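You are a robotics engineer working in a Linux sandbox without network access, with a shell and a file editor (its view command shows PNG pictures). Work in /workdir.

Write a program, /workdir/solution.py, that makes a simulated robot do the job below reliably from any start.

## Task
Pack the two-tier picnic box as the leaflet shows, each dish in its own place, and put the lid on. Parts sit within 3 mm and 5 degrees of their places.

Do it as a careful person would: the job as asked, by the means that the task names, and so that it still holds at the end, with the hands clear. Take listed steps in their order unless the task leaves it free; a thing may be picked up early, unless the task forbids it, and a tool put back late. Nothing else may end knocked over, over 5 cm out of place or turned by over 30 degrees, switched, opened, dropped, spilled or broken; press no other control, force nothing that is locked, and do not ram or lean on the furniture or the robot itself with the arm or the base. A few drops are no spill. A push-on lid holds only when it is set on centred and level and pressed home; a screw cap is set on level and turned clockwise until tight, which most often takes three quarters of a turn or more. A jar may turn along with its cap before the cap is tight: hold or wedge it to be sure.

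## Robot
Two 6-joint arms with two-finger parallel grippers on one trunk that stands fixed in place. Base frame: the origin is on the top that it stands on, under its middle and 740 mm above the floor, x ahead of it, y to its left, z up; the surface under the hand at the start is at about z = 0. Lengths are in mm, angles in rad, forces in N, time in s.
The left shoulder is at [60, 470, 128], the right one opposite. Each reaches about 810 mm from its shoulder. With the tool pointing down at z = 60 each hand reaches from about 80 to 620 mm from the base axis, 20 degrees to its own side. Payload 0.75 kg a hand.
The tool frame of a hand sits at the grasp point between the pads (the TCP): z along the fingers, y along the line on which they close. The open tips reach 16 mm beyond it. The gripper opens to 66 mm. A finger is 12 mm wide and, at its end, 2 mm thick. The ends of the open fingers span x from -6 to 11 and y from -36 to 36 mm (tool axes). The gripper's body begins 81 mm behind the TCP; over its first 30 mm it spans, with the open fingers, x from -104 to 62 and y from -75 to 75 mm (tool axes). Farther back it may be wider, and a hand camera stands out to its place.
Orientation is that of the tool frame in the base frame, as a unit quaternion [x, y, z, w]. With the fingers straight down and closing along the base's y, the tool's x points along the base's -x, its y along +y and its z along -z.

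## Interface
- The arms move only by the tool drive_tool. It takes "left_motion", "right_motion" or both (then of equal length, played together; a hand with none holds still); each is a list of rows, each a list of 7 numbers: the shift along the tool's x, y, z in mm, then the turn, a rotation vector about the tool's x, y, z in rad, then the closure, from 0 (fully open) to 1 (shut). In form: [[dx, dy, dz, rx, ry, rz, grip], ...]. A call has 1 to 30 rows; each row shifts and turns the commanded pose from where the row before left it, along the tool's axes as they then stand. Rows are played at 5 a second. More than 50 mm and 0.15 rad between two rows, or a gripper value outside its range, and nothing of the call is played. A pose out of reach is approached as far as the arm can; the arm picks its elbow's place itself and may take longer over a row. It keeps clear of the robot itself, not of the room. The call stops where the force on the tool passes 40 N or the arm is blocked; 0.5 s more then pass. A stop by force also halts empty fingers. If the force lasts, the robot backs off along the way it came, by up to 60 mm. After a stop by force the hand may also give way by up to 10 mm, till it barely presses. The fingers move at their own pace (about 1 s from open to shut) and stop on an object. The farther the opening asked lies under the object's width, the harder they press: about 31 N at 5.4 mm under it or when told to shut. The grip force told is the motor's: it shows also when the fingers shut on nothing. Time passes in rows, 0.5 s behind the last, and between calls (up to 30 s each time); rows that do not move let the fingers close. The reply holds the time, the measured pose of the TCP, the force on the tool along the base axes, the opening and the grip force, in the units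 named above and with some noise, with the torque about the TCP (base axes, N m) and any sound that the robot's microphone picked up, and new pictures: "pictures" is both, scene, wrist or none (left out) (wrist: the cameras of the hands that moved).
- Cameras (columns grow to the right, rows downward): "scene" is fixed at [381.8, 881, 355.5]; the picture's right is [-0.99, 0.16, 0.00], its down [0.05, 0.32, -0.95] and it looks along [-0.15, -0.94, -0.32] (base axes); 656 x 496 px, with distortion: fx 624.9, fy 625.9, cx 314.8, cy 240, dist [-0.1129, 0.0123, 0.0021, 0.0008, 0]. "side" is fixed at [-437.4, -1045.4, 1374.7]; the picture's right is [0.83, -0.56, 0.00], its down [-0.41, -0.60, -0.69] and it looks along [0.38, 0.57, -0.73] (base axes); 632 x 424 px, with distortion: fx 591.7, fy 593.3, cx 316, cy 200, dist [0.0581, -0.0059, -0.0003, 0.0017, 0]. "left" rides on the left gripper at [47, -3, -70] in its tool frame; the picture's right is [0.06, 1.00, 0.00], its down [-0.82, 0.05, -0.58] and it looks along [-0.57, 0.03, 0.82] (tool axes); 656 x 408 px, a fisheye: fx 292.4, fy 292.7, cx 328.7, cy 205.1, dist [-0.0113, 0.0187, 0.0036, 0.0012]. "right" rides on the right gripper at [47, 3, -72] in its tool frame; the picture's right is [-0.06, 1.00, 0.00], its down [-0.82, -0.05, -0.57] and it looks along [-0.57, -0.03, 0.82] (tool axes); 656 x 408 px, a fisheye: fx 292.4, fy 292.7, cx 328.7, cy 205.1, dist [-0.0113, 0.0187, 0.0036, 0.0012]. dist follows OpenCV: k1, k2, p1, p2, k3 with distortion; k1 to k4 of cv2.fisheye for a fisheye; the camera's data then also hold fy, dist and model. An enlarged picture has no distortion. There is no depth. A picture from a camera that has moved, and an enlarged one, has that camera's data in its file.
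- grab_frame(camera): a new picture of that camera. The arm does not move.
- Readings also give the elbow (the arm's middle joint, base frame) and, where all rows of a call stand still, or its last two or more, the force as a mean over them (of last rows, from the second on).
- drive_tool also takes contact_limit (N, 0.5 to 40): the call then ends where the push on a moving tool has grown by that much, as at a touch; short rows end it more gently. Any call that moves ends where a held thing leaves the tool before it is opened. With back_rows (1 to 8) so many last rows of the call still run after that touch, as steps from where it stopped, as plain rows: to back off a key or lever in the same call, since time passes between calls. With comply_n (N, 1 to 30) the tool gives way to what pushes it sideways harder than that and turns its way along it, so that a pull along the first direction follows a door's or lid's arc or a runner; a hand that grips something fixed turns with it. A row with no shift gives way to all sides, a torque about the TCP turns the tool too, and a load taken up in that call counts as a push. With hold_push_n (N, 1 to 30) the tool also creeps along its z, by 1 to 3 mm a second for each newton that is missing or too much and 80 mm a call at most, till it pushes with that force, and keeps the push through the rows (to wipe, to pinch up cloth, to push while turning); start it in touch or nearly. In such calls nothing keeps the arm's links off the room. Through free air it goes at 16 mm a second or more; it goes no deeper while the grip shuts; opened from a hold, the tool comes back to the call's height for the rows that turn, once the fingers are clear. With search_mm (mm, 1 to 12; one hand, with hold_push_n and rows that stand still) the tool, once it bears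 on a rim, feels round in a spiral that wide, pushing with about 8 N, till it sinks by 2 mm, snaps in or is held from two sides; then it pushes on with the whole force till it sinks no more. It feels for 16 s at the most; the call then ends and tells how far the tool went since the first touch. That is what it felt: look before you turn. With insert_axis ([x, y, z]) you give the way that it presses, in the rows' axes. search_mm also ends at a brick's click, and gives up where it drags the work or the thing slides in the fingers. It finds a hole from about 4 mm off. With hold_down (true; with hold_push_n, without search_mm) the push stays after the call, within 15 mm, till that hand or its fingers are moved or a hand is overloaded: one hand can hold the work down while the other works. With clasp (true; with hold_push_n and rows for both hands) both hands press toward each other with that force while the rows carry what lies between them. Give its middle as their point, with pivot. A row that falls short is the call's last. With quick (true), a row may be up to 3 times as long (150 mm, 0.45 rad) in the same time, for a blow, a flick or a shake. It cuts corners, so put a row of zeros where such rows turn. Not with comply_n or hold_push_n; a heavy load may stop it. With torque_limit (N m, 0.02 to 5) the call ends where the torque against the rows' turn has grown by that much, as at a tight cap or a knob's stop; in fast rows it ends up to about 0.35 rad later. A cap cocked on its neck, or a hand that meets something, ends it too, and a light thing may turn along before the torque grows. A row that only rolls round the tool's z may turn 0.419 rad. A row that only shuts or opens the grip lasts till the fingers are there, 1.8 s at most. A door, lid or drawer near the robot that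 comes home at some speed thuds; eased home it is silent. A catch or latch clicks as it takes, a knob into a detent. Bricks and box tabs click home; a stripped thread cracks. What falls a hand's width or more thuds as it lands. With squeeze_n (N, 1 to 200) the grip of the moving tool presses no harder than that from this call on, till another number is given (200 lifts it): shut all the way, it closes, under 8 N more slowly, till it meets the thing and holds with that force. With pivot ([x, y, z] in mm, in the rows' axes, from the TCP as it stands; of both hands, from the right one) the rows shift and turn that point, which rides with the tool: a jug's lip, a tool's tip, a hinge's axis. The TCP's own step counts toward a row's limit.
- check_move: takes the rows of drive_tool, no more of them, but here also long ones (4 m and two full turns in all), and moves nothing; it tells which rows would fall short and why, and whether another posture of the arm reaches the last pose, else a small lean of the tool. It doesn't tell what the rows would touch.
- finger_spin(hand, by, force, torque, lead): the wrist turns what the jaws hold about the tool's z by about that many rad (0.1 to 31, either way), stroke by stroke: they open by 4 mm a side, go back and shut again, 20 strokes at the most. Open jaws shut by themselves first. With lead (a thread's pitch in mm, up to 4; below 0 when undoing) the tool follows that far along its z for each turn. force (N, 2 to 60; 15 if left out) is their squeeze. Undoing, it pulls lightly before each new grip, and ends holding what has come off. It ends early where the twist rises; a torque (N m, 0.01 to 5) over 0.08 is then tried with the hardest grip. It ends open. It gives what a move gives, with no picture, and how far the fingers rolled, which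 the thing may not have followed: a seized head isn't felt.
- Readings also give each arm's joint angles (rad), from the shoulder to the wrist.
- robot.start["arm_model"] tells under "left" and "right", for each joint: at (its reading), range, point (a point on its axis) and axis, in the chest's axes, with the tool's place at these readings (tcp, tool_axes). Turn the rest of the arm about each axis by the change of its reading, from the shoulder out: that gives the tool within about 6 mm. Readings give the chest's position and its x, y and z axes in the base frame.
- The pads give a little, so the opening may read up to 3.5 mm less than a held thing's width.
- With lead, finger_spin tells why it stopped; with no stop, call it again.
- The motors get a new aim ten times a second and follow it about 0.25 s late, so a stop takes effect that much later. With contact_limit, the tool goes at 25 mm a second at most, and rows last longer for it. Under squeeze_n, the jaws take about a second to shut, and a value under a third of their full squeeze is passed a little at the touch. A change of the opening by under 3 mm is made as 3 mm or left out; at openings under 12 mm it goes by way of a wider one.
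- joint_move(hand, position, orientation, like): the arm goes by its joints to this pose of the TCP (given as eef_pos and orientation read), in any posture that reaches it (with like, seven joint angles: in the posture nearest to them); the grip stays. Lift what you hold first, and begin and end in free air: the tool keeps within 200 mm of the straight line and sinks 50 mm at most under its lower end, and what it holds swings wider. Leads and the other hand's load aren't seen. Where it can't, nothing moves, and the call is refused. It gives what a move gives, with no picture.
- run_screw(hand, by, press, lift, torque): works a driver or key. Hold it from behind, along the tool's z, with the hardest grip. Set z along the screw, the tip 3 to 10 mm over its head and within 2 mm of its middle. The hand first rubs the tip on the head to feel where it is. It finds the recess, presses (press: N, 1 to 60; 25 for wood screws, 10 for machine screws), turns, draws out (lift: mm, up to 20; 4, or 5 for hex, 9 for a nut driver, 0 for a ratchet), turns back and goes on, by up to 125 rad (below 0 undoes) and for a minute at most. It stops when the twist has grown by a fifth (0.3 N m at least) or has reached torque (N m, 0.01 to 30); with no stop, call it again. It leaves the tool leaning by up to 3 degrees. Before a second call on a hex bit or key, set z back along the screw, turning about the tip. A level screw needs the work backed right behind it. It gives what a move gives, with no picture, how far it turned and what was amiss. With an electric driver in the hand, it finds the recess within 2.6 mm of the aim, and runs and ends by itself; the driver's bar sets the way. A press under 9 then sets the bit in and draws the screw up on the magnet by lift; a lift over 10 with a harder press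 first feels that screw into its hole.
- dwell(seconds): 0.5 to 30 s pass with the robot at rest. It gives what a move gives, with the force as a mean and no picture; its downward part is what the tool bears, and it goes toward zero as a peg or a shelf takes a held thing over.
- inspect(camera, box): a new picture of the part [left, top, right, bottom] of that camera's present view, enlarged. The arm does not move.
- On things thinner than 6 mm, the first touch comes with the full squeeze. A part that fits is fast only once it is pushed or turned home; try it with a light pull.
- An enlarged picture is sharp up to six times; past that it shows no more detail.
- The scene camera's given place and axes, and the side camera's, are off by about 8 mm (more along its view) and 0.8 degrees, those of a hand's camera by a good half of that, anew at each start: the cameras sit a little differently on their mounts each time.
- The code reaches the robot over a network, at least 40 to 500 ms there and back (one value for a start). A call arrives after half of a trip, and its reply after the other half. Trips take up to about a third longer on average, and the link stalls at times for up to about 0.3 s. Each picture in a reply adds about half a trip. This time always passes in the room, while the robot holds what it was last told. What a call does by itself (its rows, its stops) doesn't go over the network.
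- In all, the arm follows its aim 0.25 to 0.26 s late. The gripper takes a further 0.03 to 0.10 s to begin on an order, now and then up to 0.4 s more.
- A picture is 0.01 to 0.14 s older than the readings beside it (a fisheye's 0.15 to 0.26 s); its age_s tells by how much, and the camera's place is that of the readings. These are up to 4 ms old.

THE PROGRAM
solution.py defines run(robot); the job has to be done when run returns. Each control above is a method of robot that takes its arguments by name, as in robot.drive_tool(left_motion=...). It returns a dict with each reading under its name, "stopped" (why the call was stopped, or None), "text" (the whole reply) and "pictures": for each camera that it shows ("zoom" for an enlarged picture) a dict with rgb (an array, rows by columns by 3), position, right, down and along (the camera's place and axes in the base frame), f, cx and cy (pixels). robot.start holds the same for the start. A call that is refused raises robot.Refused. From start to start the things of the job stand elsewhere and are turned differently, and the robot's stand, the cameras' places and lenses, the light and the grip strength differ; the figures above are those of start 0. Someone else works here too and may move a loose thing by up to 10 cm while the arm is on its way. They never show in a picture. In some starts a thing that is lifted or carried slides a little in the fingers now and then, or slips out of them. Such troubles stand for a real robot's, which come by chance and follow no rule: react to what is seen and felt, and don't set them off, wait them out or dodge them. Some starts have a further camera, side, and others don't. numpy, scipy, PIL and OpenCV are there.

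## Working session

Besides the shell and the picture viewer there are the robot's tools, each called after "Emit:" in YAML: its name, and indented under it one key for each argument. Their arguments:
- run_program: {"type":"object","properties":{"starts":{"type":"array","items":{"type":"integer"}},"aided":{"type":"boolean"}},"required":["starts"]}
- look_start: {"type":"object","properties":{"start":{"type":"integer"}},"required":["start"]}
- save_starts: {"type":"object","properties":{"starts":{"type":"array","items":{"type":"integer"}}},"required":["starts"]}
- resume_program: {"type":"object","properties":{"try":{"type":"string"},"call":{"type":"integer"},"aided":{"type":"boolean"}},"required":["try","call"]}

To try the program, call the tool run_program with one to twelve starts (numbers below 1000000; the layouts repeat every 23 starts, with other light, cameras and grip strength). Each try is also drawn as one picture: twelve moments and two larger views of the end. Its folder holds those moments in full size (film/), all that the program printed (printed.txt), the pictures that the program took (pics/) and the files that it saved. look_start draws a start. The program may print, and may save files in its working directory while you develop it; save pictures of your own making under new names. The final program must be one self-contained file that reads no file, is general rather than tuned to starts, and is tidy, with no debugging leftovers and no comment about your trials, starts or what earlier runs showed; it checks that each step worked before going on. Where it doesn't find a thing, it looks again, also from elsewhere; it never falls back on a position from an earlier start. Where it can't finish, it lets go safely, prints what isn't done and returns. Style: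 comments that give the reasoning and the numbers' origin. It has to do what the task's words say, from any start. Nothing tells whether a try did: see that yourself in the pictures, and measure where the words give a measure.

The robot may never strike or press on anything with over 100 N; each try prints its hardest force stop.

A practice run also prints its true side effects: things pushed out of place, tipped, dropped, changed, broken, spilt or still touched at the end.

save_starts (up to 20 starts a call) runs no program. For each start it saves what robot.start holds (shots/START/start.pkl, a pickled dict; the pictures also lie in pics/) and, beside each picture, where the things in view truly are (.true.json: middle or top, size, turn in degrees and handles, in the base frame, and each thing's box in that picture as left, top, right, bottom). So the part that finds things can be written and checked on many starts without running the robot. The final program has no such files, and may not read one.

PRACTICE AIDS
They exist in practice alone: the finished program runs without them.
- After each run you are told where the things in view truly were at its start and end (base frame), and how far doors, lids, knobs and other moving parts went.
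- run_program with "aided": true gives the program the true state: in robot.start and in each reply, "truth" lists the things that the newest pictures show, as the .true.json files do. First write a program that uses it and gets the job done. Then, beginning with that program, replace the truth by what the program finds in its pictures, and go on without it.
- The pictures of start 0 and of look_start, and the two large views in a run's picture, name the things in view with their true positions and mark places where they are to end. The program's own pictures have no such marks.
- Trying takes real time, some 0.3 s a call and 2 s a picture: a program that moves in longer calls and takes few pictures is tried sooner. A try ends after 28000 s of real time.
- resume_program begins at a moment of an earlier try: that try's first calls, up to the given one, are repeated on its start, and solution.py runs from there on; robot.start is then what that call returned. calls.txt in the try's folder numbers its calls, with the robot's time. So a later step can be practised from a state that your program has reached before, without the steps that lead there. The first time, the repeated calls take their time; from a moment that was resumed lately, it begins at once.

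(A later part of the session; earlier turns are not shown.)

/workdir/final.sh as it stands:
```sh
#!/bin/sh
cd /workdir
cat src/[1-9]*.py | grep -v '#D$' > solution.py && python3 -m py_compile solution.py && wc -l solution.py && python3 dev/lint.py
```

```bash
cd /workdir && sed -n 1500,2002p solution.py
```

```text
    def approach(self, arm, kind, where, goal):
        """Bring an open hand over a thing, looking again until it is where the hand expects it."""
        for _ in range(3):
            option = self.choose(arm, kind, where, goal)
            if option is None:
                if isinstance(kind, Dish) and self.in_box(where):
                    self.draw_from_wall(kind, where)
                raise Trouble("neither arm had a grasp that takes it to its place")
            arm, plan = option
            self.park(self.other(arm))
            if arm.closure:
                arm.grip(66)
            arm.travel(shift(z=plan.lifts[0]) @ plan.start @ plan.grasp, self.safe_height)
            where = self.sight(arm, kind, plan.start)
            if not self.in_box(where):
                self.forget(kind, plan.start)
                self.remember(kind, where)
            if apart(where, plan.start) < 6 and kind.angle_between(where, plan.start) < 6 * DEG:
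                plan.start = where
                if isinstance(kind, Dish) and apart(where, goal) < 5 and kind.angle_between(where, goal) < 10 * DEG:
                    plan.goal, plan.openings[1], plan.is_nudge = kind.like(goal, where), plan.openings[0], True
                return arm, plan
        raise Trouble("it does not stay put")

    def take(self, arm, kind, plan):
        """Grasp the thing below the hand and lift it clear."""
        grasp = plan.start @ plan.grasp
        self.grasps += 1
        arm.grip(plan.openings[0])
        arm.settle(shift(z=plan.lifts[0]) @ grasp, 1.6, 6)
        arm.move(grasp, pace=8)
        arm.settle(grasp, 1.3, 1.6)
        if max(arm.miss(grasp)) > 4:
            raise Trouble("the fingers met something on their way round it")
        arm.grip(0, kind.squeeze)
        if not arm.holds(kind):
            raise Trouble("the fingers did not close on it")
        # The fingers centre the thing between them, but leave it as it stood otherwise.
        held = inv(arm.tool) @ plan.start
        held[1, 3] = inv(plan.grasp)[1, 3]
        arm.held, plan.grasp = held, inv(held)
        # The lid may lie with a corner under the arm's plate; it is drawn out before it rises.
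        foot = arm.points[0] * (1, 1, 0)
        under = FOOT_PLATE + 5 - gaps_to(foot, plan.start, kind.body)
        if kind is LID and under > 0:
            plan.start = shift(*(1.3 * under * unit(plan.start[:3, 3] - foot))) @ plan.start
            self.put(arm, shift(z=1) @ plan.start, pace=4, free=False)
        arm.move(shift(z=4 if plan.is_nudge else plan.lifts[0]) @ arm.tool, pace=8)

    def carry_height(self, kind):
        """Where a held thing clears everything, even if it has swung by 0.4 rad in the fingers."""
        return max(self.top, RED.top) + 6 + 0.4 * kind.corners()[:, 0].max()

    def bring(self, arm, kind, T):
        """Carry the held thing to the pose T, over everything in between."""
        below = arm.tool[2, 3] - (arm.tool @ arm.held)[2, 3]
        arm.travel(T @ inv(arm.held), self.carry_height(kind) + below, pace=25)

    def put(self, arm, *poses, **options):
        """Move the held thing along straight lines through these poses."""
        arm.move(*(T @ inv(arm.held) for T in poses), **options)

    def let_go(self, arm, opening, lift):
        """Open the fingers, draw them straight up, and open them fully."""
        arm.grip(opening)
        arm.held = None
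        arm.move(arm.within_reach(shift(z=lift) @ arm.tool), pace=8)
        arm.grip(66)

    def back_off(self, arm, kind, plan):
        """Free the hand after a trouble; returns where to look for the thing."""
        last = plan.start
        if arm.held is not None:
            try:
                if arm.still_holds(kind):
                    # The hand goes back to where it took it, which also undoes a swing.
                    arm.held = inv(plan.grasp)
                    self.bring(arm, kind, shift(z=plan.lifts[0]) @ plan.start)
                    self.aim(arm, kind, shift(z=plan.lifts[0]) @ plan.start)
                    self.put(arm, shift(z=-1.5) @ plan.start, pace=5, free=False)
            except Trouble:
                # There is no way back: it goes straight down, until a touch stops the arm.
                with suppress(Trouble):
                    if arm.still_holds(kind):
                        self.put(arm, levelled(arm.tool @ arm.held, 0), pace=5, free=False, contact_limit=6)
            last = arm.tool @ arm.held
        for _ in range(3):      # fingers that are wedged may be stopped at first
            with suppress(Trouble):
                self.let_go(arm, max(arm.width + 2, min(plan.openings)), max(self.safe_height - arm.tool[2, 3], 0))
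                return last
        raise Trouble(f"the {arm.side} hand does not come free")

    def drag(self, kind, spot, way):
        """Press the shut fingers lightly on a spot on a thing's top, and draw it along this way."""
        tips = hand(0) @ shift(-PAD_X, 0, -FINGER_SECTIONS[0, 0])
        options = [(*self.site(kind, shift(*spot)).best_turn(arm, SPOT, tips, 6), arm) for arm in self.arms]
        _, T, _, arm = min(options, key=lambda option: option[0])
        if T is None:
            return
        self.park(self.other(arm))
        self.grasps += 1
        try:
            arm.travel(shift(z=60) @ T @ tips, self.safe_height)
            arm.grip(0, Dish.squeeze)
            arm.move(shift(z=8) @ T @ tips, pace=8)
            arm.settle(shift(z=8) @ T @ tips, 1.3, 1.3)
            # The arm gives by about 1 mm a newton, so held back by 2.5 mm it does not dent soft food.
            for depth in np.arange(0, 14, 1.5):
                pressing = shift(z=-depth) @ T @ tips
                arm.move(pressing, pace=3, free=False)
                if arm.tool[2, 3] - pressing[2, 3] > 2.5:
                    break
            arm.move(shift(*way[:2]) @ pressing, pace=3, free=False)
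        finally:
            arm.move(arm.within_reach(raised(arm.tool, self.safe_height)), pace=8)
            arm.grip(66)

    # -- dishes -----------------------------------------------------------------

    def set_dish(self, arm, kind, plan):
        """Set the held dish down; returns where it is seen to stand."""
        place, lift = inv(self.box) @ plan.goal, plan.lifts[1]
        if not plan.is_nudge:
            self.bring(arm, kind, shift(z=lift) @ plan.goal)
        if not arm.holds(kind):
            raise Trouble("it has left the fingers")
        view = arm.look()
        # The fingers hide nothing of what is between them.
        found = fit([view.uncovered()], kind.held_edges, arm.tool @ arm.held, kind.play)
        arm.held = inv(arm.tool) @ found.pose
        if self.in_box(plan.goal):
            view.cover(apply(found.pose, kind.corners()))
            self.box = self.refit_box(view)
        goal = self.box @ place @ inv(arm.held)
        if not plan.is_nudge:
            arm.settle(shift(z=lift) @ goal, 1.6, 5)
        arm.move(shift(z=3) @ goal, pace=6)
        arm.settle(shift(z=3) @ goal, 1, 2)
        arm.move(shift(z=-1.5) @ goal, pace=2, free=False)
        # That step scatters by about a millimetre, which a slide on the floor takes out.
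        arm.settle(shift(z=-0.5) @ goal, 0.7, 3, apply(arm.held, [(0, 0, kind.top / 2)]))
        self.let_go(arm, plan.openings[1], lift)
        return self.sight(arm, kind, self.box @ place)

    # -- a barrel that has fallen on its side -------------------------------------

    def tilt_of(self, arm, T):
        """How the barrel at T is tilted, as a rotation vector in the base frame, or None if it stands straight.

        It looks alike from all four sides, but only its underside is flat; on the others it rests askew.
        """
        T = BARREL.like(T, spin(-arm.sign * 30 * DEG))
        end_on = aim_camera(apply(T, (0, 0, BARREL.axis)), yaw_of(T), 200, 52 * DEG)
        arm.travel(arm.within_reach(end_on), self.safe_height)
        view, found = arm.look_closely(apply(T, BARREL.corners())), Fit(T, 0, 0, None)
        for slack in (5, 2):
            found = fit([view], BARREL.band_edges, found.pose, (20, 20, 0.7, 0.3, 0.1, 0.3), slack)
        tilt = np.cross((0, 0, 1), found.pose[:3, 2])
        # Upright it reads about 1 degree, otherwise 7 or more.
        return tilt if found.share > 0.7 and np.linalg.norm(tilt) > 4.5 * DEG else None

    def rolling_spot(self, arm):
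        """A barrel's pose on the emptied tray, or where the red tier stood, in which this arm can roll it."""
        def room(T):
            tools = [T @ BARREL.end_grasp(lean) for lean in ROLLING_LEANS[::3]]
            postures = [arm.joints_for(tool) for tool in tools]
            # The wrist has to stay bent: through the straight it would flip round.
            if any(q is None or q[4] < 0.4 for q in postures):
                return -np.inf
            return min(self.site(BARREL, T).clearances(tools, 66)[0].min(), 25) - 10 * np.ptp(postures, 0).max()

        vacated = [T[:3, 3] for kind, T in self.stock if kind in (BARREL, ROLL, RED) and kind in self.kinds[arm]]
        middle = np.mean(vacated, 0) if vacated else (self.box[0, 3], arm.sign * 280, 0)
        return max((flat(*middle, turn) for turn in np.arange(0, 360, 10) * DEG), key=room)

    def roll_barrel(self, arm, T, leans):
        """Take the barrel at T by its ends, and turn it with the hand's lean, past the corner on which it tips."""
        tools = [T @ BARREL.end_grasp(lean) for lean in leans]
        with suppress(Trouble):     # the look that follows tells how it went
            arm.travel(shift(z=50) @ tools[0], self.safe_height)
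            arm.move(tools[0], pace=8)
            arm.settle(tools[0], 1.3, 1.6)
            arm.grip(0, BARREL.squeeze)
            arm.move(*(shift(z=7) @ tool for tool in tools), pace=15)
            arm.move(tools[-1], pace=3, free=False)
        self.let_go(arm, 66, 50)

    def roll_upright(self, arm, where):
        """Take a barrel out and roll it, side by side, onto its underside; returns where it then lies."""
        spot, way = self.rolling_spot(arm), 0
        for _ in range(7):
            where = self.move_to_place(arm, BARREL, inv(self.box) @ spot, where, ANYWHERE_NEAR)
            tilt = self.tilt_of(arm, where)
            if tilt is None:
                return where
            # It leans toward the shorter way round. Keeping to one way gets there in any case.
            way = way or (1 if tilt @ spot[:3, 0] > 0 else -1)
            self.roll_barrel(arm, BARREL.like(where, spot), ROLLING_LEANS[::way])
        raise Trouble("a rice barrel does not come to lie on its underside")

    # -- a divider that has fallen on its face -------------------------------------

    def find_fallen(self, arm, kind, last):
        """Its best fit near where it was lost, on the table, the rack or the box; None if it does not lie there."""
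        fits = []
        for sight in SURVEY_VIEWS[:2]:
            if any(found.share > kind.sure_share for found in fits):
                break
            wide = self.hover(arm, last[:2, 3] - (30, 0), *sight)
            for guesses in filter(None, (kind.guesses(wide, height, last[:2, 3]) for height in (12, self.rim - 10))):
                # Enlarged, its known outline tells its height and its slope as well.
                view = arm.look_closely(apply(guesses[0], 1.15 * kind.corners()))
                for T in guesses:
                    found = fit([view], kind.edges, T, (10, 6, 10, 0.15, 0.1, 0.1), slack=6)
                    if kind.accepts(found) and abs(found.pose[2, 2]) < UPRIGHT:
                        found.pose = kind.right_way_up(view, found.pose, last)
                        fits.append(found)
        return max(fits, key=lambda found: found.count, default=None)

    def plan_pickup(self, kind, T):
        """An arm and its plan for holding a fallen divider out to the other hand, or None."""
        options = []
        for arm, end, heading in product(self.arms, (1, -1), (0, np.pi)):
            start = T if T[2, 1] * arm.sign > 0 else T @ spin(np.pi)
            grasp = kind.edge_grasp(arm.sign, end, heading)
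            # The hands meet in a V, each slanting in from its own side, well over the box.
            meeting = pose((self.box[0, 3] - 50, 0, self.rim + 90), (arm.sign * np.pi / 4, 0, 0))
            site, tools = self.site(kind, start), [start @ grasp, meeting @ grasp]
            gaps, will_do = site.clearances(tools[:1], kind.width)
            if will_do[0] and all(arm.joints_for(tool) is not None for tool in tools):
                # Held by its +x end, it leaves the other hand more room.
                cost = 12 * np.exp(-gaps[0] / 4) + sum((arm.roll(tool) / 1.5) ** 2 for tool in tools) - end
                opening = kind.width + np.clip(gaps[0], 8, 18)
                options.append((arm, Plan(cost, grasp, start, meeting, [opening], [site.lift])))
        options.sort(key=lambda option: option[1].cost)
        return next(((arm, plan) for arm, plan in options if not arm.meets_body(plan.start @ plan.grasp)), None)

    def hand_over(self, giver, kind, grasp):
        """Have the other hand take the divider that this one holds out."""
        arm, offered = self.other(giver), giver.tool @ giver.held
        try:
            arm.travel(offered @ shift(z=50) @ grasp, self.safe_height)
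            found = kind.locate(arm.look(), offered)
            if found is None:
                raise Trouble("it does not lie in the fingers as it should")
            arm.grip(30)
            arm.move(found.pose @ grasp, pace=8)
            arm.settle(found.pose @ grasp, 1.3, 1.6)
            arm.grip(0, kind.squeeze)
            if not arm.holds(kind):
                raise Trouble("the fingers did not close on it")
            arm.held, giver.held = inv(grasp), None
        finally:
            empty = arm if arm.held is None else giver
            empty.grip(66)
            empty.move(empty.within_reach(empty.tool @ shift(z=-50)))
            self.park(empty)

    def stand_up(self, kind, T, goal):
        """Take a fallen divider by its edges and pass it over; returns the arm that then holds it, and its plan."""
        fallen = Fallen(kind)
        option = self.plan_pickup(fallen, T)
        if option is None:
            # Drawn out lengthwise from between its neighbours, it has an end free.
            for way in (1, -1):
                if self.plan_pickup(fallen, T @ shift(x=40 * way)) is not None:
                    self.drag(fallen, apply(T, (-20 * way, 0, kind.top / 2)) + (0, 0, 2), 45 * way * T[:3, 0])
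                    break
            raise Trouble("it lay where neither hand could take it")
        giver, pickup = option
        arm = self.other(giver)
        slot = next((S for k, S in self.stock if k is kind), goal)      # where it is left if it does not go home
        plan = plan_carry(arm, kind, self.site(kind, slot), self.site(kind, goal))
        self.park(arm)
        try:
            giver.travel(pickup.start @ pickup.grasp @ shift(z=-40), self.safe_height)
            pickup.start = self.sight(giver, fallen, pickup.start)
            self.take(giver, fallen, pickup)
            self.bring(giver, fallen, pickup.goal)
            self.hand_over(giver, kind, plan.grasp)
        except Trouble:
            self.back_off(giver, fallen, pickup)
            raise
        return arm, plan

    # -- parts that fit closely ---------------------------------------------------

    def post(self, eye, kind):
        """Set the idle hand's camera where it sees the box past the other hand, and measure the box.

        The camera then stays still, so its errors drop out of what it tells of a part against the box.
        """
        heading = -(110 if kind.is_cover else 45) * eye.sign
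        # With this lean the box shows above the camera's own fingers.
        T = aim_camera((*self.box[:2, 3], self.rim + 10), heading * DEG, 330, 42 * DEG, 36 * DEG)
        if apart(eye.tool, T) > 20:
            eye.travel(T, self.safe_height)
        self.box = self.refit_box(self.close_view(eye))

    def close_view(self, eye, above=70):
        """An enlarged picture of the box's rim and of what is up to so far above it."""
        corners = apply(self.box, self.tier.corners())[1::2]
        view = eye.look_closely(np.vstack([corners - (0, 0, 15), corners + (0, 0, above)]))
        self.other(eye).hide_in(view)
        return view

    def watch(self, arm, kind):
        """Have the other hand's camera tell how the part lies in the fingers; returns its pose."""
        guess = arm.tool @ arm.held
        view = self.close_view(self.other(arm), max(guess[2, 3] + kind.top + 15 - self.rim, 70))
        found = fit([view], kind.edges, guess, kind.play, slack=8)
        if found.share < 0.75:
            # It may have swung about the line on which the fingers close.
            swung = [arm.tool @ pose(turn=(0, swing * DEG, 0)) @ arm.held for swing in (-24, -16, -8, 8, 16, 24)]
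            found = max([found] + [fit([view], kind.edges, T, kind.play, slack=8) for T in swung],
                        key=lambda found: found.count)
        if found.count < 30 or found.share < 0.4 or kind.angle_between(found.pose, guess) > 14 * DEG:
            raise Trouble("it does not lie in the fingers as it should")
        arm.held = inv(arm.tool) @ found.pose
        return found.pose

    def aim(self, arm, kind, T, pace=4):
        """Move the held part to T, and correct that until all its corners are there."""
        self.put(arm, T, pace=pace)
        arm.settle(T @ inv(arm.held), 1.4, 2, apply(arm.held, kind.corners()[::2]))

    def enter_divider(self, arm, kind, place):
        """Lower the held divider into its slots; returns whether it went home."""
        at_rim = shift(z=self.tier.top - self.tier.floor) @ place
        self.bring(arm, kind, raised(self.box @ place, self.carry_height(kind)))
        self.post(self.other(arm), kind)
        self.watch(arm, kind)
        self.put(arm, shift(z=14) @ self.box @ at_rim, pace=10)
        self.watch(arm, kind)
        # It is only 1 mm shorter than the room for it. So its far end dips in
        # first, 4 mm short of the wall, and slides up to that; then the near end fits.
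        at_rim, slope = self.box @ at_rim, pose(turn=(0, 12 / kind.length, 0))
        self.aim(arm, kind, at_rim @ shift(x=-4, z=10) @ slope)
        self.aim(arm, kind, at_rim @ shift(x=-4, z=1) @ slope)
        self.put(arm, at_rim @ shift(x=1.2, z=1) @ slope, at_rim @ shift(x=1.2, z=-7), pace=1.5, free=False)
        if kind.highest_corner(self.watch(arm, kind), at_rim) > -2:
            return False
        # If an end rubs, it swings and wedges. Short strokes show that before much force builds up.
        for height in (28, 17, 7, -3):
            self.put(arm, shift(z=height) @ self.box @ place, pace=3, free=False)
            if kind.highest_corner(arm.tool @ arm.held, self.box @ place) > height + 6.5:
                return False
        if kind is SHORT_GOLD and arm is self.right:    # only the left camera has measured the untouched tier
            self.draw_back(arm, self.box @ place)
        return True

    def draw_back(self, arm, goal):
        """The empty tier is light and has given way to the dividers; the one held at the goal draws it back."""
        for _ in range(12):
            found = fit([self.close_view(self.other(arm))], self.tier.edges, self.first_box, ON_A_LEVEL)
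            if found.share < 0.5 or apart(found.pose, self.first_box) < 0.6:
                break
            # Play and friction take up the first few millimetres. Steps of one keep it from overshooting then.
            goal = shift(*unit((self.first_box - found.pose)[:2, 3])) @ goal
            self.put(arm, goal, pace=2, free=False)

    def enter_cover(self, arm, kind, place):
        """Lower the red tier or the lid into the rim below; returns whether it went home."""
        # It waits to one side while the box is measured, since it hides the rim afterwards.
        self.bring(arm, kind, shift(y=arm.sign * 140) @ raised(self.box @ place, self.carry_height(kind)))
        self.post(self.other(arm), kind)
        goal = self.box @ place
        for T in raised(goal, self.carry_height(kind)), shift(z=FOOT + 12) @ goal:
            self.put(arm, T, pace=20)
            self.watch(arm, kind)
        # Its foot has a chamfer of 2 mm, which guides it from there.
        self.aim(arm, kind, shift(z=FOOT + 4) @ goal)
        for radius in (0, 1.5, 1.5):    # should a side stick on the chamfer, a small circle rubs it in
            circling = [spin(angle)[:3, 0] * radius for angle in np.arange(5) * 90 * DEG if radius]
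            self.put(arm, *(shift(x, y, -3) @ goal for x, y, _ in circling + [(0, 0, 0)]), pace=2, free=False)
            if kind.highest_corner(self.watch(arm, kind), goal) < FOOT - 2:
                return True
        return False

    def set_part(self, arm, kind, plan):
        """Seat the held divider, tier or lid; returns where it is seen to lie."""
        place = inv(self.box) @ plan.goal
        enter = self.enter_cover if kind.is_cover else self.enter_divider
        if not any(enter(arm, kind, place) for _ in range(5)):
            raise Trouble("it does not go home")
        guess = arm.tool @ arm.held
        self.let_go(arm, kind.width + 10, 60)
        views, doubt = [self.close_view(self.other(arm))], kind.play
        if not kind.is_cover:
            # From the side alone its height cannot be told from its distance, so both
            # cameras look. Lengthwise the walls leave it no choice.
            views.append(arm.look())
            self.box = self.refit_box(views[0])
            views[1].pose = self.box @ inv(self.refit_box(views[1])) @ views[1].pose
            guess, doubt = self.box @ place, (0.05, 3, 4, 0.02, 0.04, 0.02)
        found = fit(views, kind.edges, guess, doubt)
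        if found.count < 30 or found.share < 0.4:
            raise Trouble("it is not where it was put")
        return found.pose

    # -- the job --------------------------------------------------------------------

    def is_home(self, kind, T, place, tolerance):
        """Whether a thing at T is in its place; the tolerance is that of a dish, in mm."""
        goal = self.box @ place
        if isinstance(kind, Dish):
            return apart(T, goal) < tolerance and kind.angle_between(T, goal) < 3 * DEG
        # A part that has gone down cannot be off sideways: the box has given way instead.
        return apart(T, goal) < 4 and kind.highest_corner(T, goal) < 3

    def move_to_place(self, preferred, kind, place, where, tolerances):
        """Take a thing to its place in the top tier's frame, trying again after any trouble."""
        last, aim = None, place
        for tolerance in np.linspace(*tolerances, 10):
            arm, plan = preferred, None
            try:
                where = self.seek(arm, kind, place, last) if where is None else where
                if where[2, 2] < UPRIGHT:
                    arm, plan = self.stand_up(kind, where, self.box @ place)
                else:
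                    arm, plan = self.approach(arm, kind, where, self.box @ aim)
                    if isinstance(kind, Dish) and self.is_home(kind, plan.start, place, tolerance):
                        return plan.start
                    self.take(arm, kind, plan)
                    self.forget(kind, plan.start)
                where = (self.set_dish if isinstance(kind, Dish) else self.set_part)(arm, kind, plan)
                if self.is_home(kind, where, place, tolerance):
                    return where
                if isinstance(kind, Dish):
                    # A miss is mostly scatter. About a quarter of it recurs, so the next try aims off by that.
                    miss = (inv(self.box) @ where - aim)[:2, 3]
                    aim = shift(*np.clip(-0.25 * miss, -1, 1)) @ place
            except Trouble as trouble:
                print(f"{kind.name}: {trouble}")
                last, where = where if plan is None else self.back_off(arm, kind, plan), None
        raise Trouble(f"the {kind.name} is not in its place")

    def placer(self, kind, place):
        """The arm that can set this thing in this place."""
        return self.left if kind in self.kinds[self.left] and place[0, 3] < LEFT_ARM_UP_TO else self.right

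    def pack(self, kind, place):
        """Pack one thing."""
        arm, where = self.placer(kind, place), None
        if kind not in self.kinds[arm]:
            # The other arm fetches it and leaves it in the middle of its row, which is still empty.
            where = self.move_to_place(self.other(arm), kind, shift(x=-place[0, 3]) @ place, None, ANYWHERE_NEAR)
        where = self.move_to_place(arm, kind, place, where, WHEN_PACKING)
        self.to_pack.remove(kind)
        self.packed.append((kind, place))
        if kind is RED:
            self.tier, self.packed = RED, []
            self.box = RED.like(levelled(where, BLACK.top - FOOT), self.box)
        self.top = max(self.top, where[2, 3] + kind.corners()[:, 2].max())

    def check_dish(self, kind, place):
        """Have the hand that would take a packed dish look at it closely, and put it right if need be."""
        arm, where = self.placer(kind, place), self.box @ place
        self.packed = [entry for entry in self.packed if entry[1] is not place]
        self.to_pack.append(kind)
        if kind is BARREL:
            where = self.move_to_place(arm, kind, place, where, ANYWHERE_NEAR)
            if self.tilt_of(arm, where) is not None:
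                where = self.roll_upright(arm, where)
        self.move_to_place(arm, kind, place, where, WHEN_CHECKING)
        self.to_pack.remove(kind)
        self.packed.append((kind, place))

    def check_dishes(self):
        """Go over the dishes before they are covered, until a round leaves all of them untouched."""
        for _ in range(4):
            grasps = self.grasps
            for kind, place in [entry for entry in self.packed if isinstance(entry[0], Dish)]:
                self.check_dish(kind, place)
            if self.grasps == grasps:
                break


# The leaflet's steps: each tier's contents and what then covers them. A thing has its
# x, y and turn in its tier's frame, in which x runs to the robot's right and y away from it.
LEAFLET = [([(LONG_GOLD, 0, 0, 0), (SHORT_GOLD, 0, 0, 90), (POTATO, -47.5, 37.5, 0), (CARROT, 47.5, 37.5, 0),
             (BLACK_BEAN, -47.5, -37.5, 0), (GREEN_BEAN, 47.5, -37.5, 0)], RED),
           ([(GREEN, 0, 0, 0), (BARREL, 58, -37.5, 90), (BARREL, 0, -37.5, 90), (BARREL, -58, -37.5, 90),
             (ROLL, 66, 37.5, 0), (ROLL, 22, 37.5, 0), (ROLL, -22, 37.5, 0), (ROLL, -66, 37.5, 0)], LID)]


def run(robot):
    packer = Packer(robot)
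    try:
        packer.calibrate()
        packer.take_stock()
        for contents, cover in LEAFLET:
            for kind, x, y, turn in contents:
                packer.pack(kind, flat(x, y, packer.tier.floor, turn * DEG))
            packer.check_dishes()
            packer.pack(cover, shift(z=packer.tier.top - FOOT))
        print("The box is packed and its lid is on.")
    except Trouble as trouble:
        print(f"Not done: {trouble}. Still to pack: {', '.join(kind.name for kind in packer.to_pack)}.")
    for arm in packer.arms:
        with suppress(Trouble):
            packer.park(arm)
```

View /workdir/runs/052_start110/film.png

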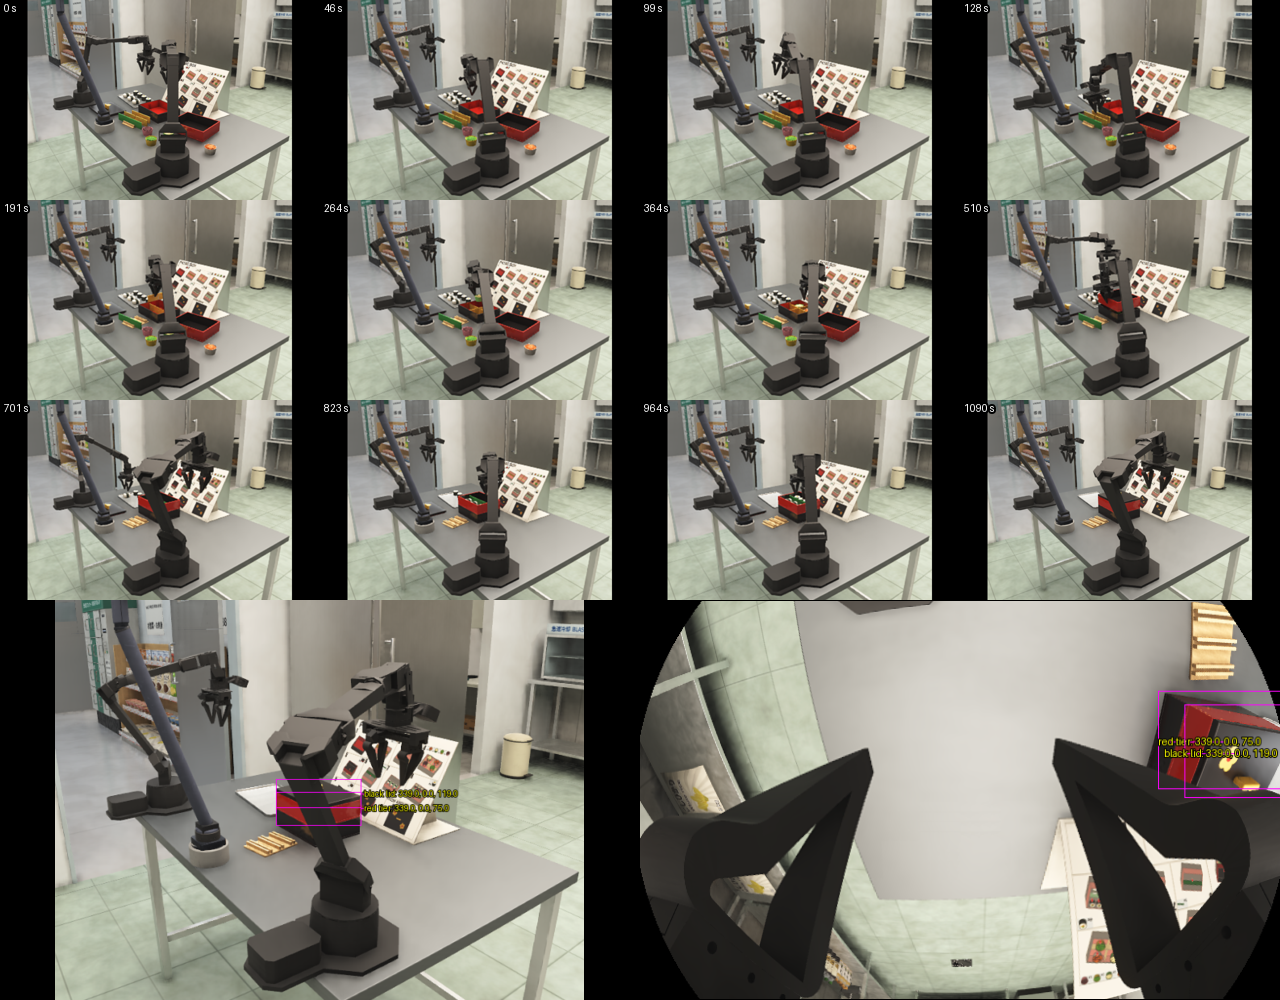

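```bash
cd /workdir && python3 - <<'E'
import glob
for f in sorted(glob.glob('src/[1-9]*.py')):
    s=open(f).read()
    print(f, repr(s[:30]), repr(s[-30:]))
E
grep -n -B3 '^# -----' solution.py | awk 'NR<200' | grep -v '^--$' | head -90; awk 'length>120' solution.py | wc -l
```

```text
src/10_geom.py '"""Pack the two-tier picnic bo' ' @ pose(turn=(-cant, 0, 0)))\n\n'
src/20_view.py '\n# ---------------------------' 'clip(level, 155, 210) / level\n'
src/30_arm.py '\n# ---------------------------' 'ger), 7)\n        return view\n\n'
src/40_fit.py '\n# ---------------------------' ', None, None).points[::4, :2]\n'
src/50_things.py '\n# ---------------------------' 'll(), Barrel(), Lid(), Spot()\n'
src/60_calibrate.py '\n# ---------------------------' 'r[:2, 3]\n    return sightings\n'
src/70_plan.py '\n# ---------------------------' ' that takes it to its place")\n'
src/80_pack.py '\n# ---------------------------' 'ked {len(self.to_pack)}")  #D\n'
src/90_run.py "\n\n# The leaflet's steps: each " '\n            packer.park(arm)\n'
32-    """A step did not come out as intended; the message says how."""
33-
34-
35:# ---------------------------------------------------------------------------
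36-# Poses are 4 x 4 matrices; lengths are in mm, angles in rad.
37:# ---------------------------------------------------------------------------
111-            @ pose(turn=(-cant, 0, 0)))
112-
113-
114:# ---------------------------------------------------------------------------
115-# Pictures
116:# ---------------------------------------------------------------------------
205-        level = np.median(greys)
206-        return np.median(greys.mean(1, keepdims=True) / greys, 0) * np.clip(level, 155, 210) / level
207-
208:# ---------------------------------------------------------------------------
209-# Arms
210:# ---------------------------------------------------------------------------
486-        return view
487-
488-
489:# ---------------------------------------------------------------------------
490-# Fitting a thing's edges to pictures
491:# ---------------------------------------------------------------------------
681-    """Points round a rectangle, this far outside it."""
682-    return rectangle(size[0] + 2 * outside, size[1] + 2 * outside, 0, None, None).points[::4, :2]
683-
684:# ---------------------------------------------------------------------------
685-# Colour cues
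686:# ---------------------------------------------------------------------------
752-    return ramp(r, 140, 180) * ramp(np.abs(r - g), 35, 20)
753-
754-
755:# ---------------------------------------------------------------------------
756-# The things. Each has its origin in the middle of its underside and its length
757-# along x. Sizes were measured in enlarged pictures.
758:# ---------------------------------------------------------------------------
1100-GREEN_BEAN = Cup("green bean cup", is_bean_green, lambda r, g, b: g - r)
1101-ROLL, BARREL, LID, SPOT = Roll(), Barrel(), Lid(), Spot()
1102-
1103:# ---------------------------------------------------------------------------
1104-# Calibration
1105:# ---------------------------------------------------------------------------
1171-                    centre = tier[:2, 3]
1172-    return sightings
1173-
1174:# ---------------------------------------------------------------------------
1175-# Choosing a grasp
1176:# ---------------------------------------------------------------------------
1284-            return plan
1285-    raise Trouble(f"the {arm.side} arm has no grasp that takes it to its place")
1286-
1287:# ---------------------------------------------------------------------------
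1288-# Packing
1289:# ---------------------------------------------------------------------------
0
```

```bash
cd /workdir && for f in 20_view 40_fit 50_things 60_calibrate 70_plan; do echo >> src/$f.py; done; ./final.sh && diff <(grep -v '^$' solution.py) <(grep -v '^$' /tmp/solution_052.py) && echo same-code; cp solution.py /tmp/solution_053.py; rm -rf /tmp/src_053; cp -r src /tmp/src_053; cat dev/judge.py; head -3 dev/end050.txt; md5sum solution.py
```

```text
2007 solution.py
used once: []
attrs never read: set()
same-code
"""rows: start | red x y yaw | lid x y | long x y yaw | short x y | green x y | bb gb pot car | barrels | rolls   (n n = not in view)"""
import sys,numpy as np
PL=[(-37.5,47.5),(-37.5,-47.5),(37.5,47.5),(37.5,-47.5)],[(-37.5,-58),(-37.5,0),(-37.5,58),(37.5,-66),(37.5,-22),(37.5,22),(37.5,66)]
def err(p,c,yaw,pl):
    a=np.radians(yaw+90);R=np.array([[np.cos(a),-np.sin(a)],[np.sin(a),np.cos(a)]]);return np.linalg.norm(p-c-np.array(pl)@R.T,axis=1)
for l in open(sys.argv[1]):
    if not l.strip(): continue
    f=[np.array([float('nan' if x=='n' else x) for x in s.split()]) for s in l.split('|')]
    s,red,lid,lg,sg,gr,cups,bar,rol=f;black=(lg[:2]+sg)/2;top=np.r_[bar,rol].reshape(-1,2);cups=cups.reshape(-1,2);rc=(red[:2]+gr)/2
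    own=np.r_[err(cups,black,lg[2],PL[0]),err(top,rc,red[2],PL[1])]
    base=np.r_[err(cups,black,lg[2],PL[0]),err(top,black,lg[2],PL[1])]
    ab=np.r_[err(cups,np.array([340,0]),-90,PL[0]),err(top,np.array([340,0]),-90,PL[1])]
    print(int(s[0]),'worst dish: own tier %.1f, black tier %.1f, table %.1f;'%tuple(np.nanmax(e) for e in(own,base,ab)),'box moved',black-(340,0),'red-black',rc-black,'lid-red',lid-rc,'unseen',int(np.isnan(own).sum()))
89|340 1 -90|341 0|340 1 -90|340 1|340 1|304 49 303 -47 378 49 377 -46|301 -58 302 1 302 60|378 -65 378 -21 379 23 378 68
90|341 1 -90|341 1|341 1 -90|341 1|340 1|304 48 304 -45 379 48 378 -46|302 -56 304 1 303 59|377 -66 379 -22 378 23 378 68
91|339 0 -90|339 0|340 0 -90|340 0|339 0|304 48 302 -48 377 47 377 -49|301 -59 301 -1 300 58|377 -66 376 -23 376 22 377 66
dc327aaa871c92668d6cf2342ecb6df4  solution.py
```

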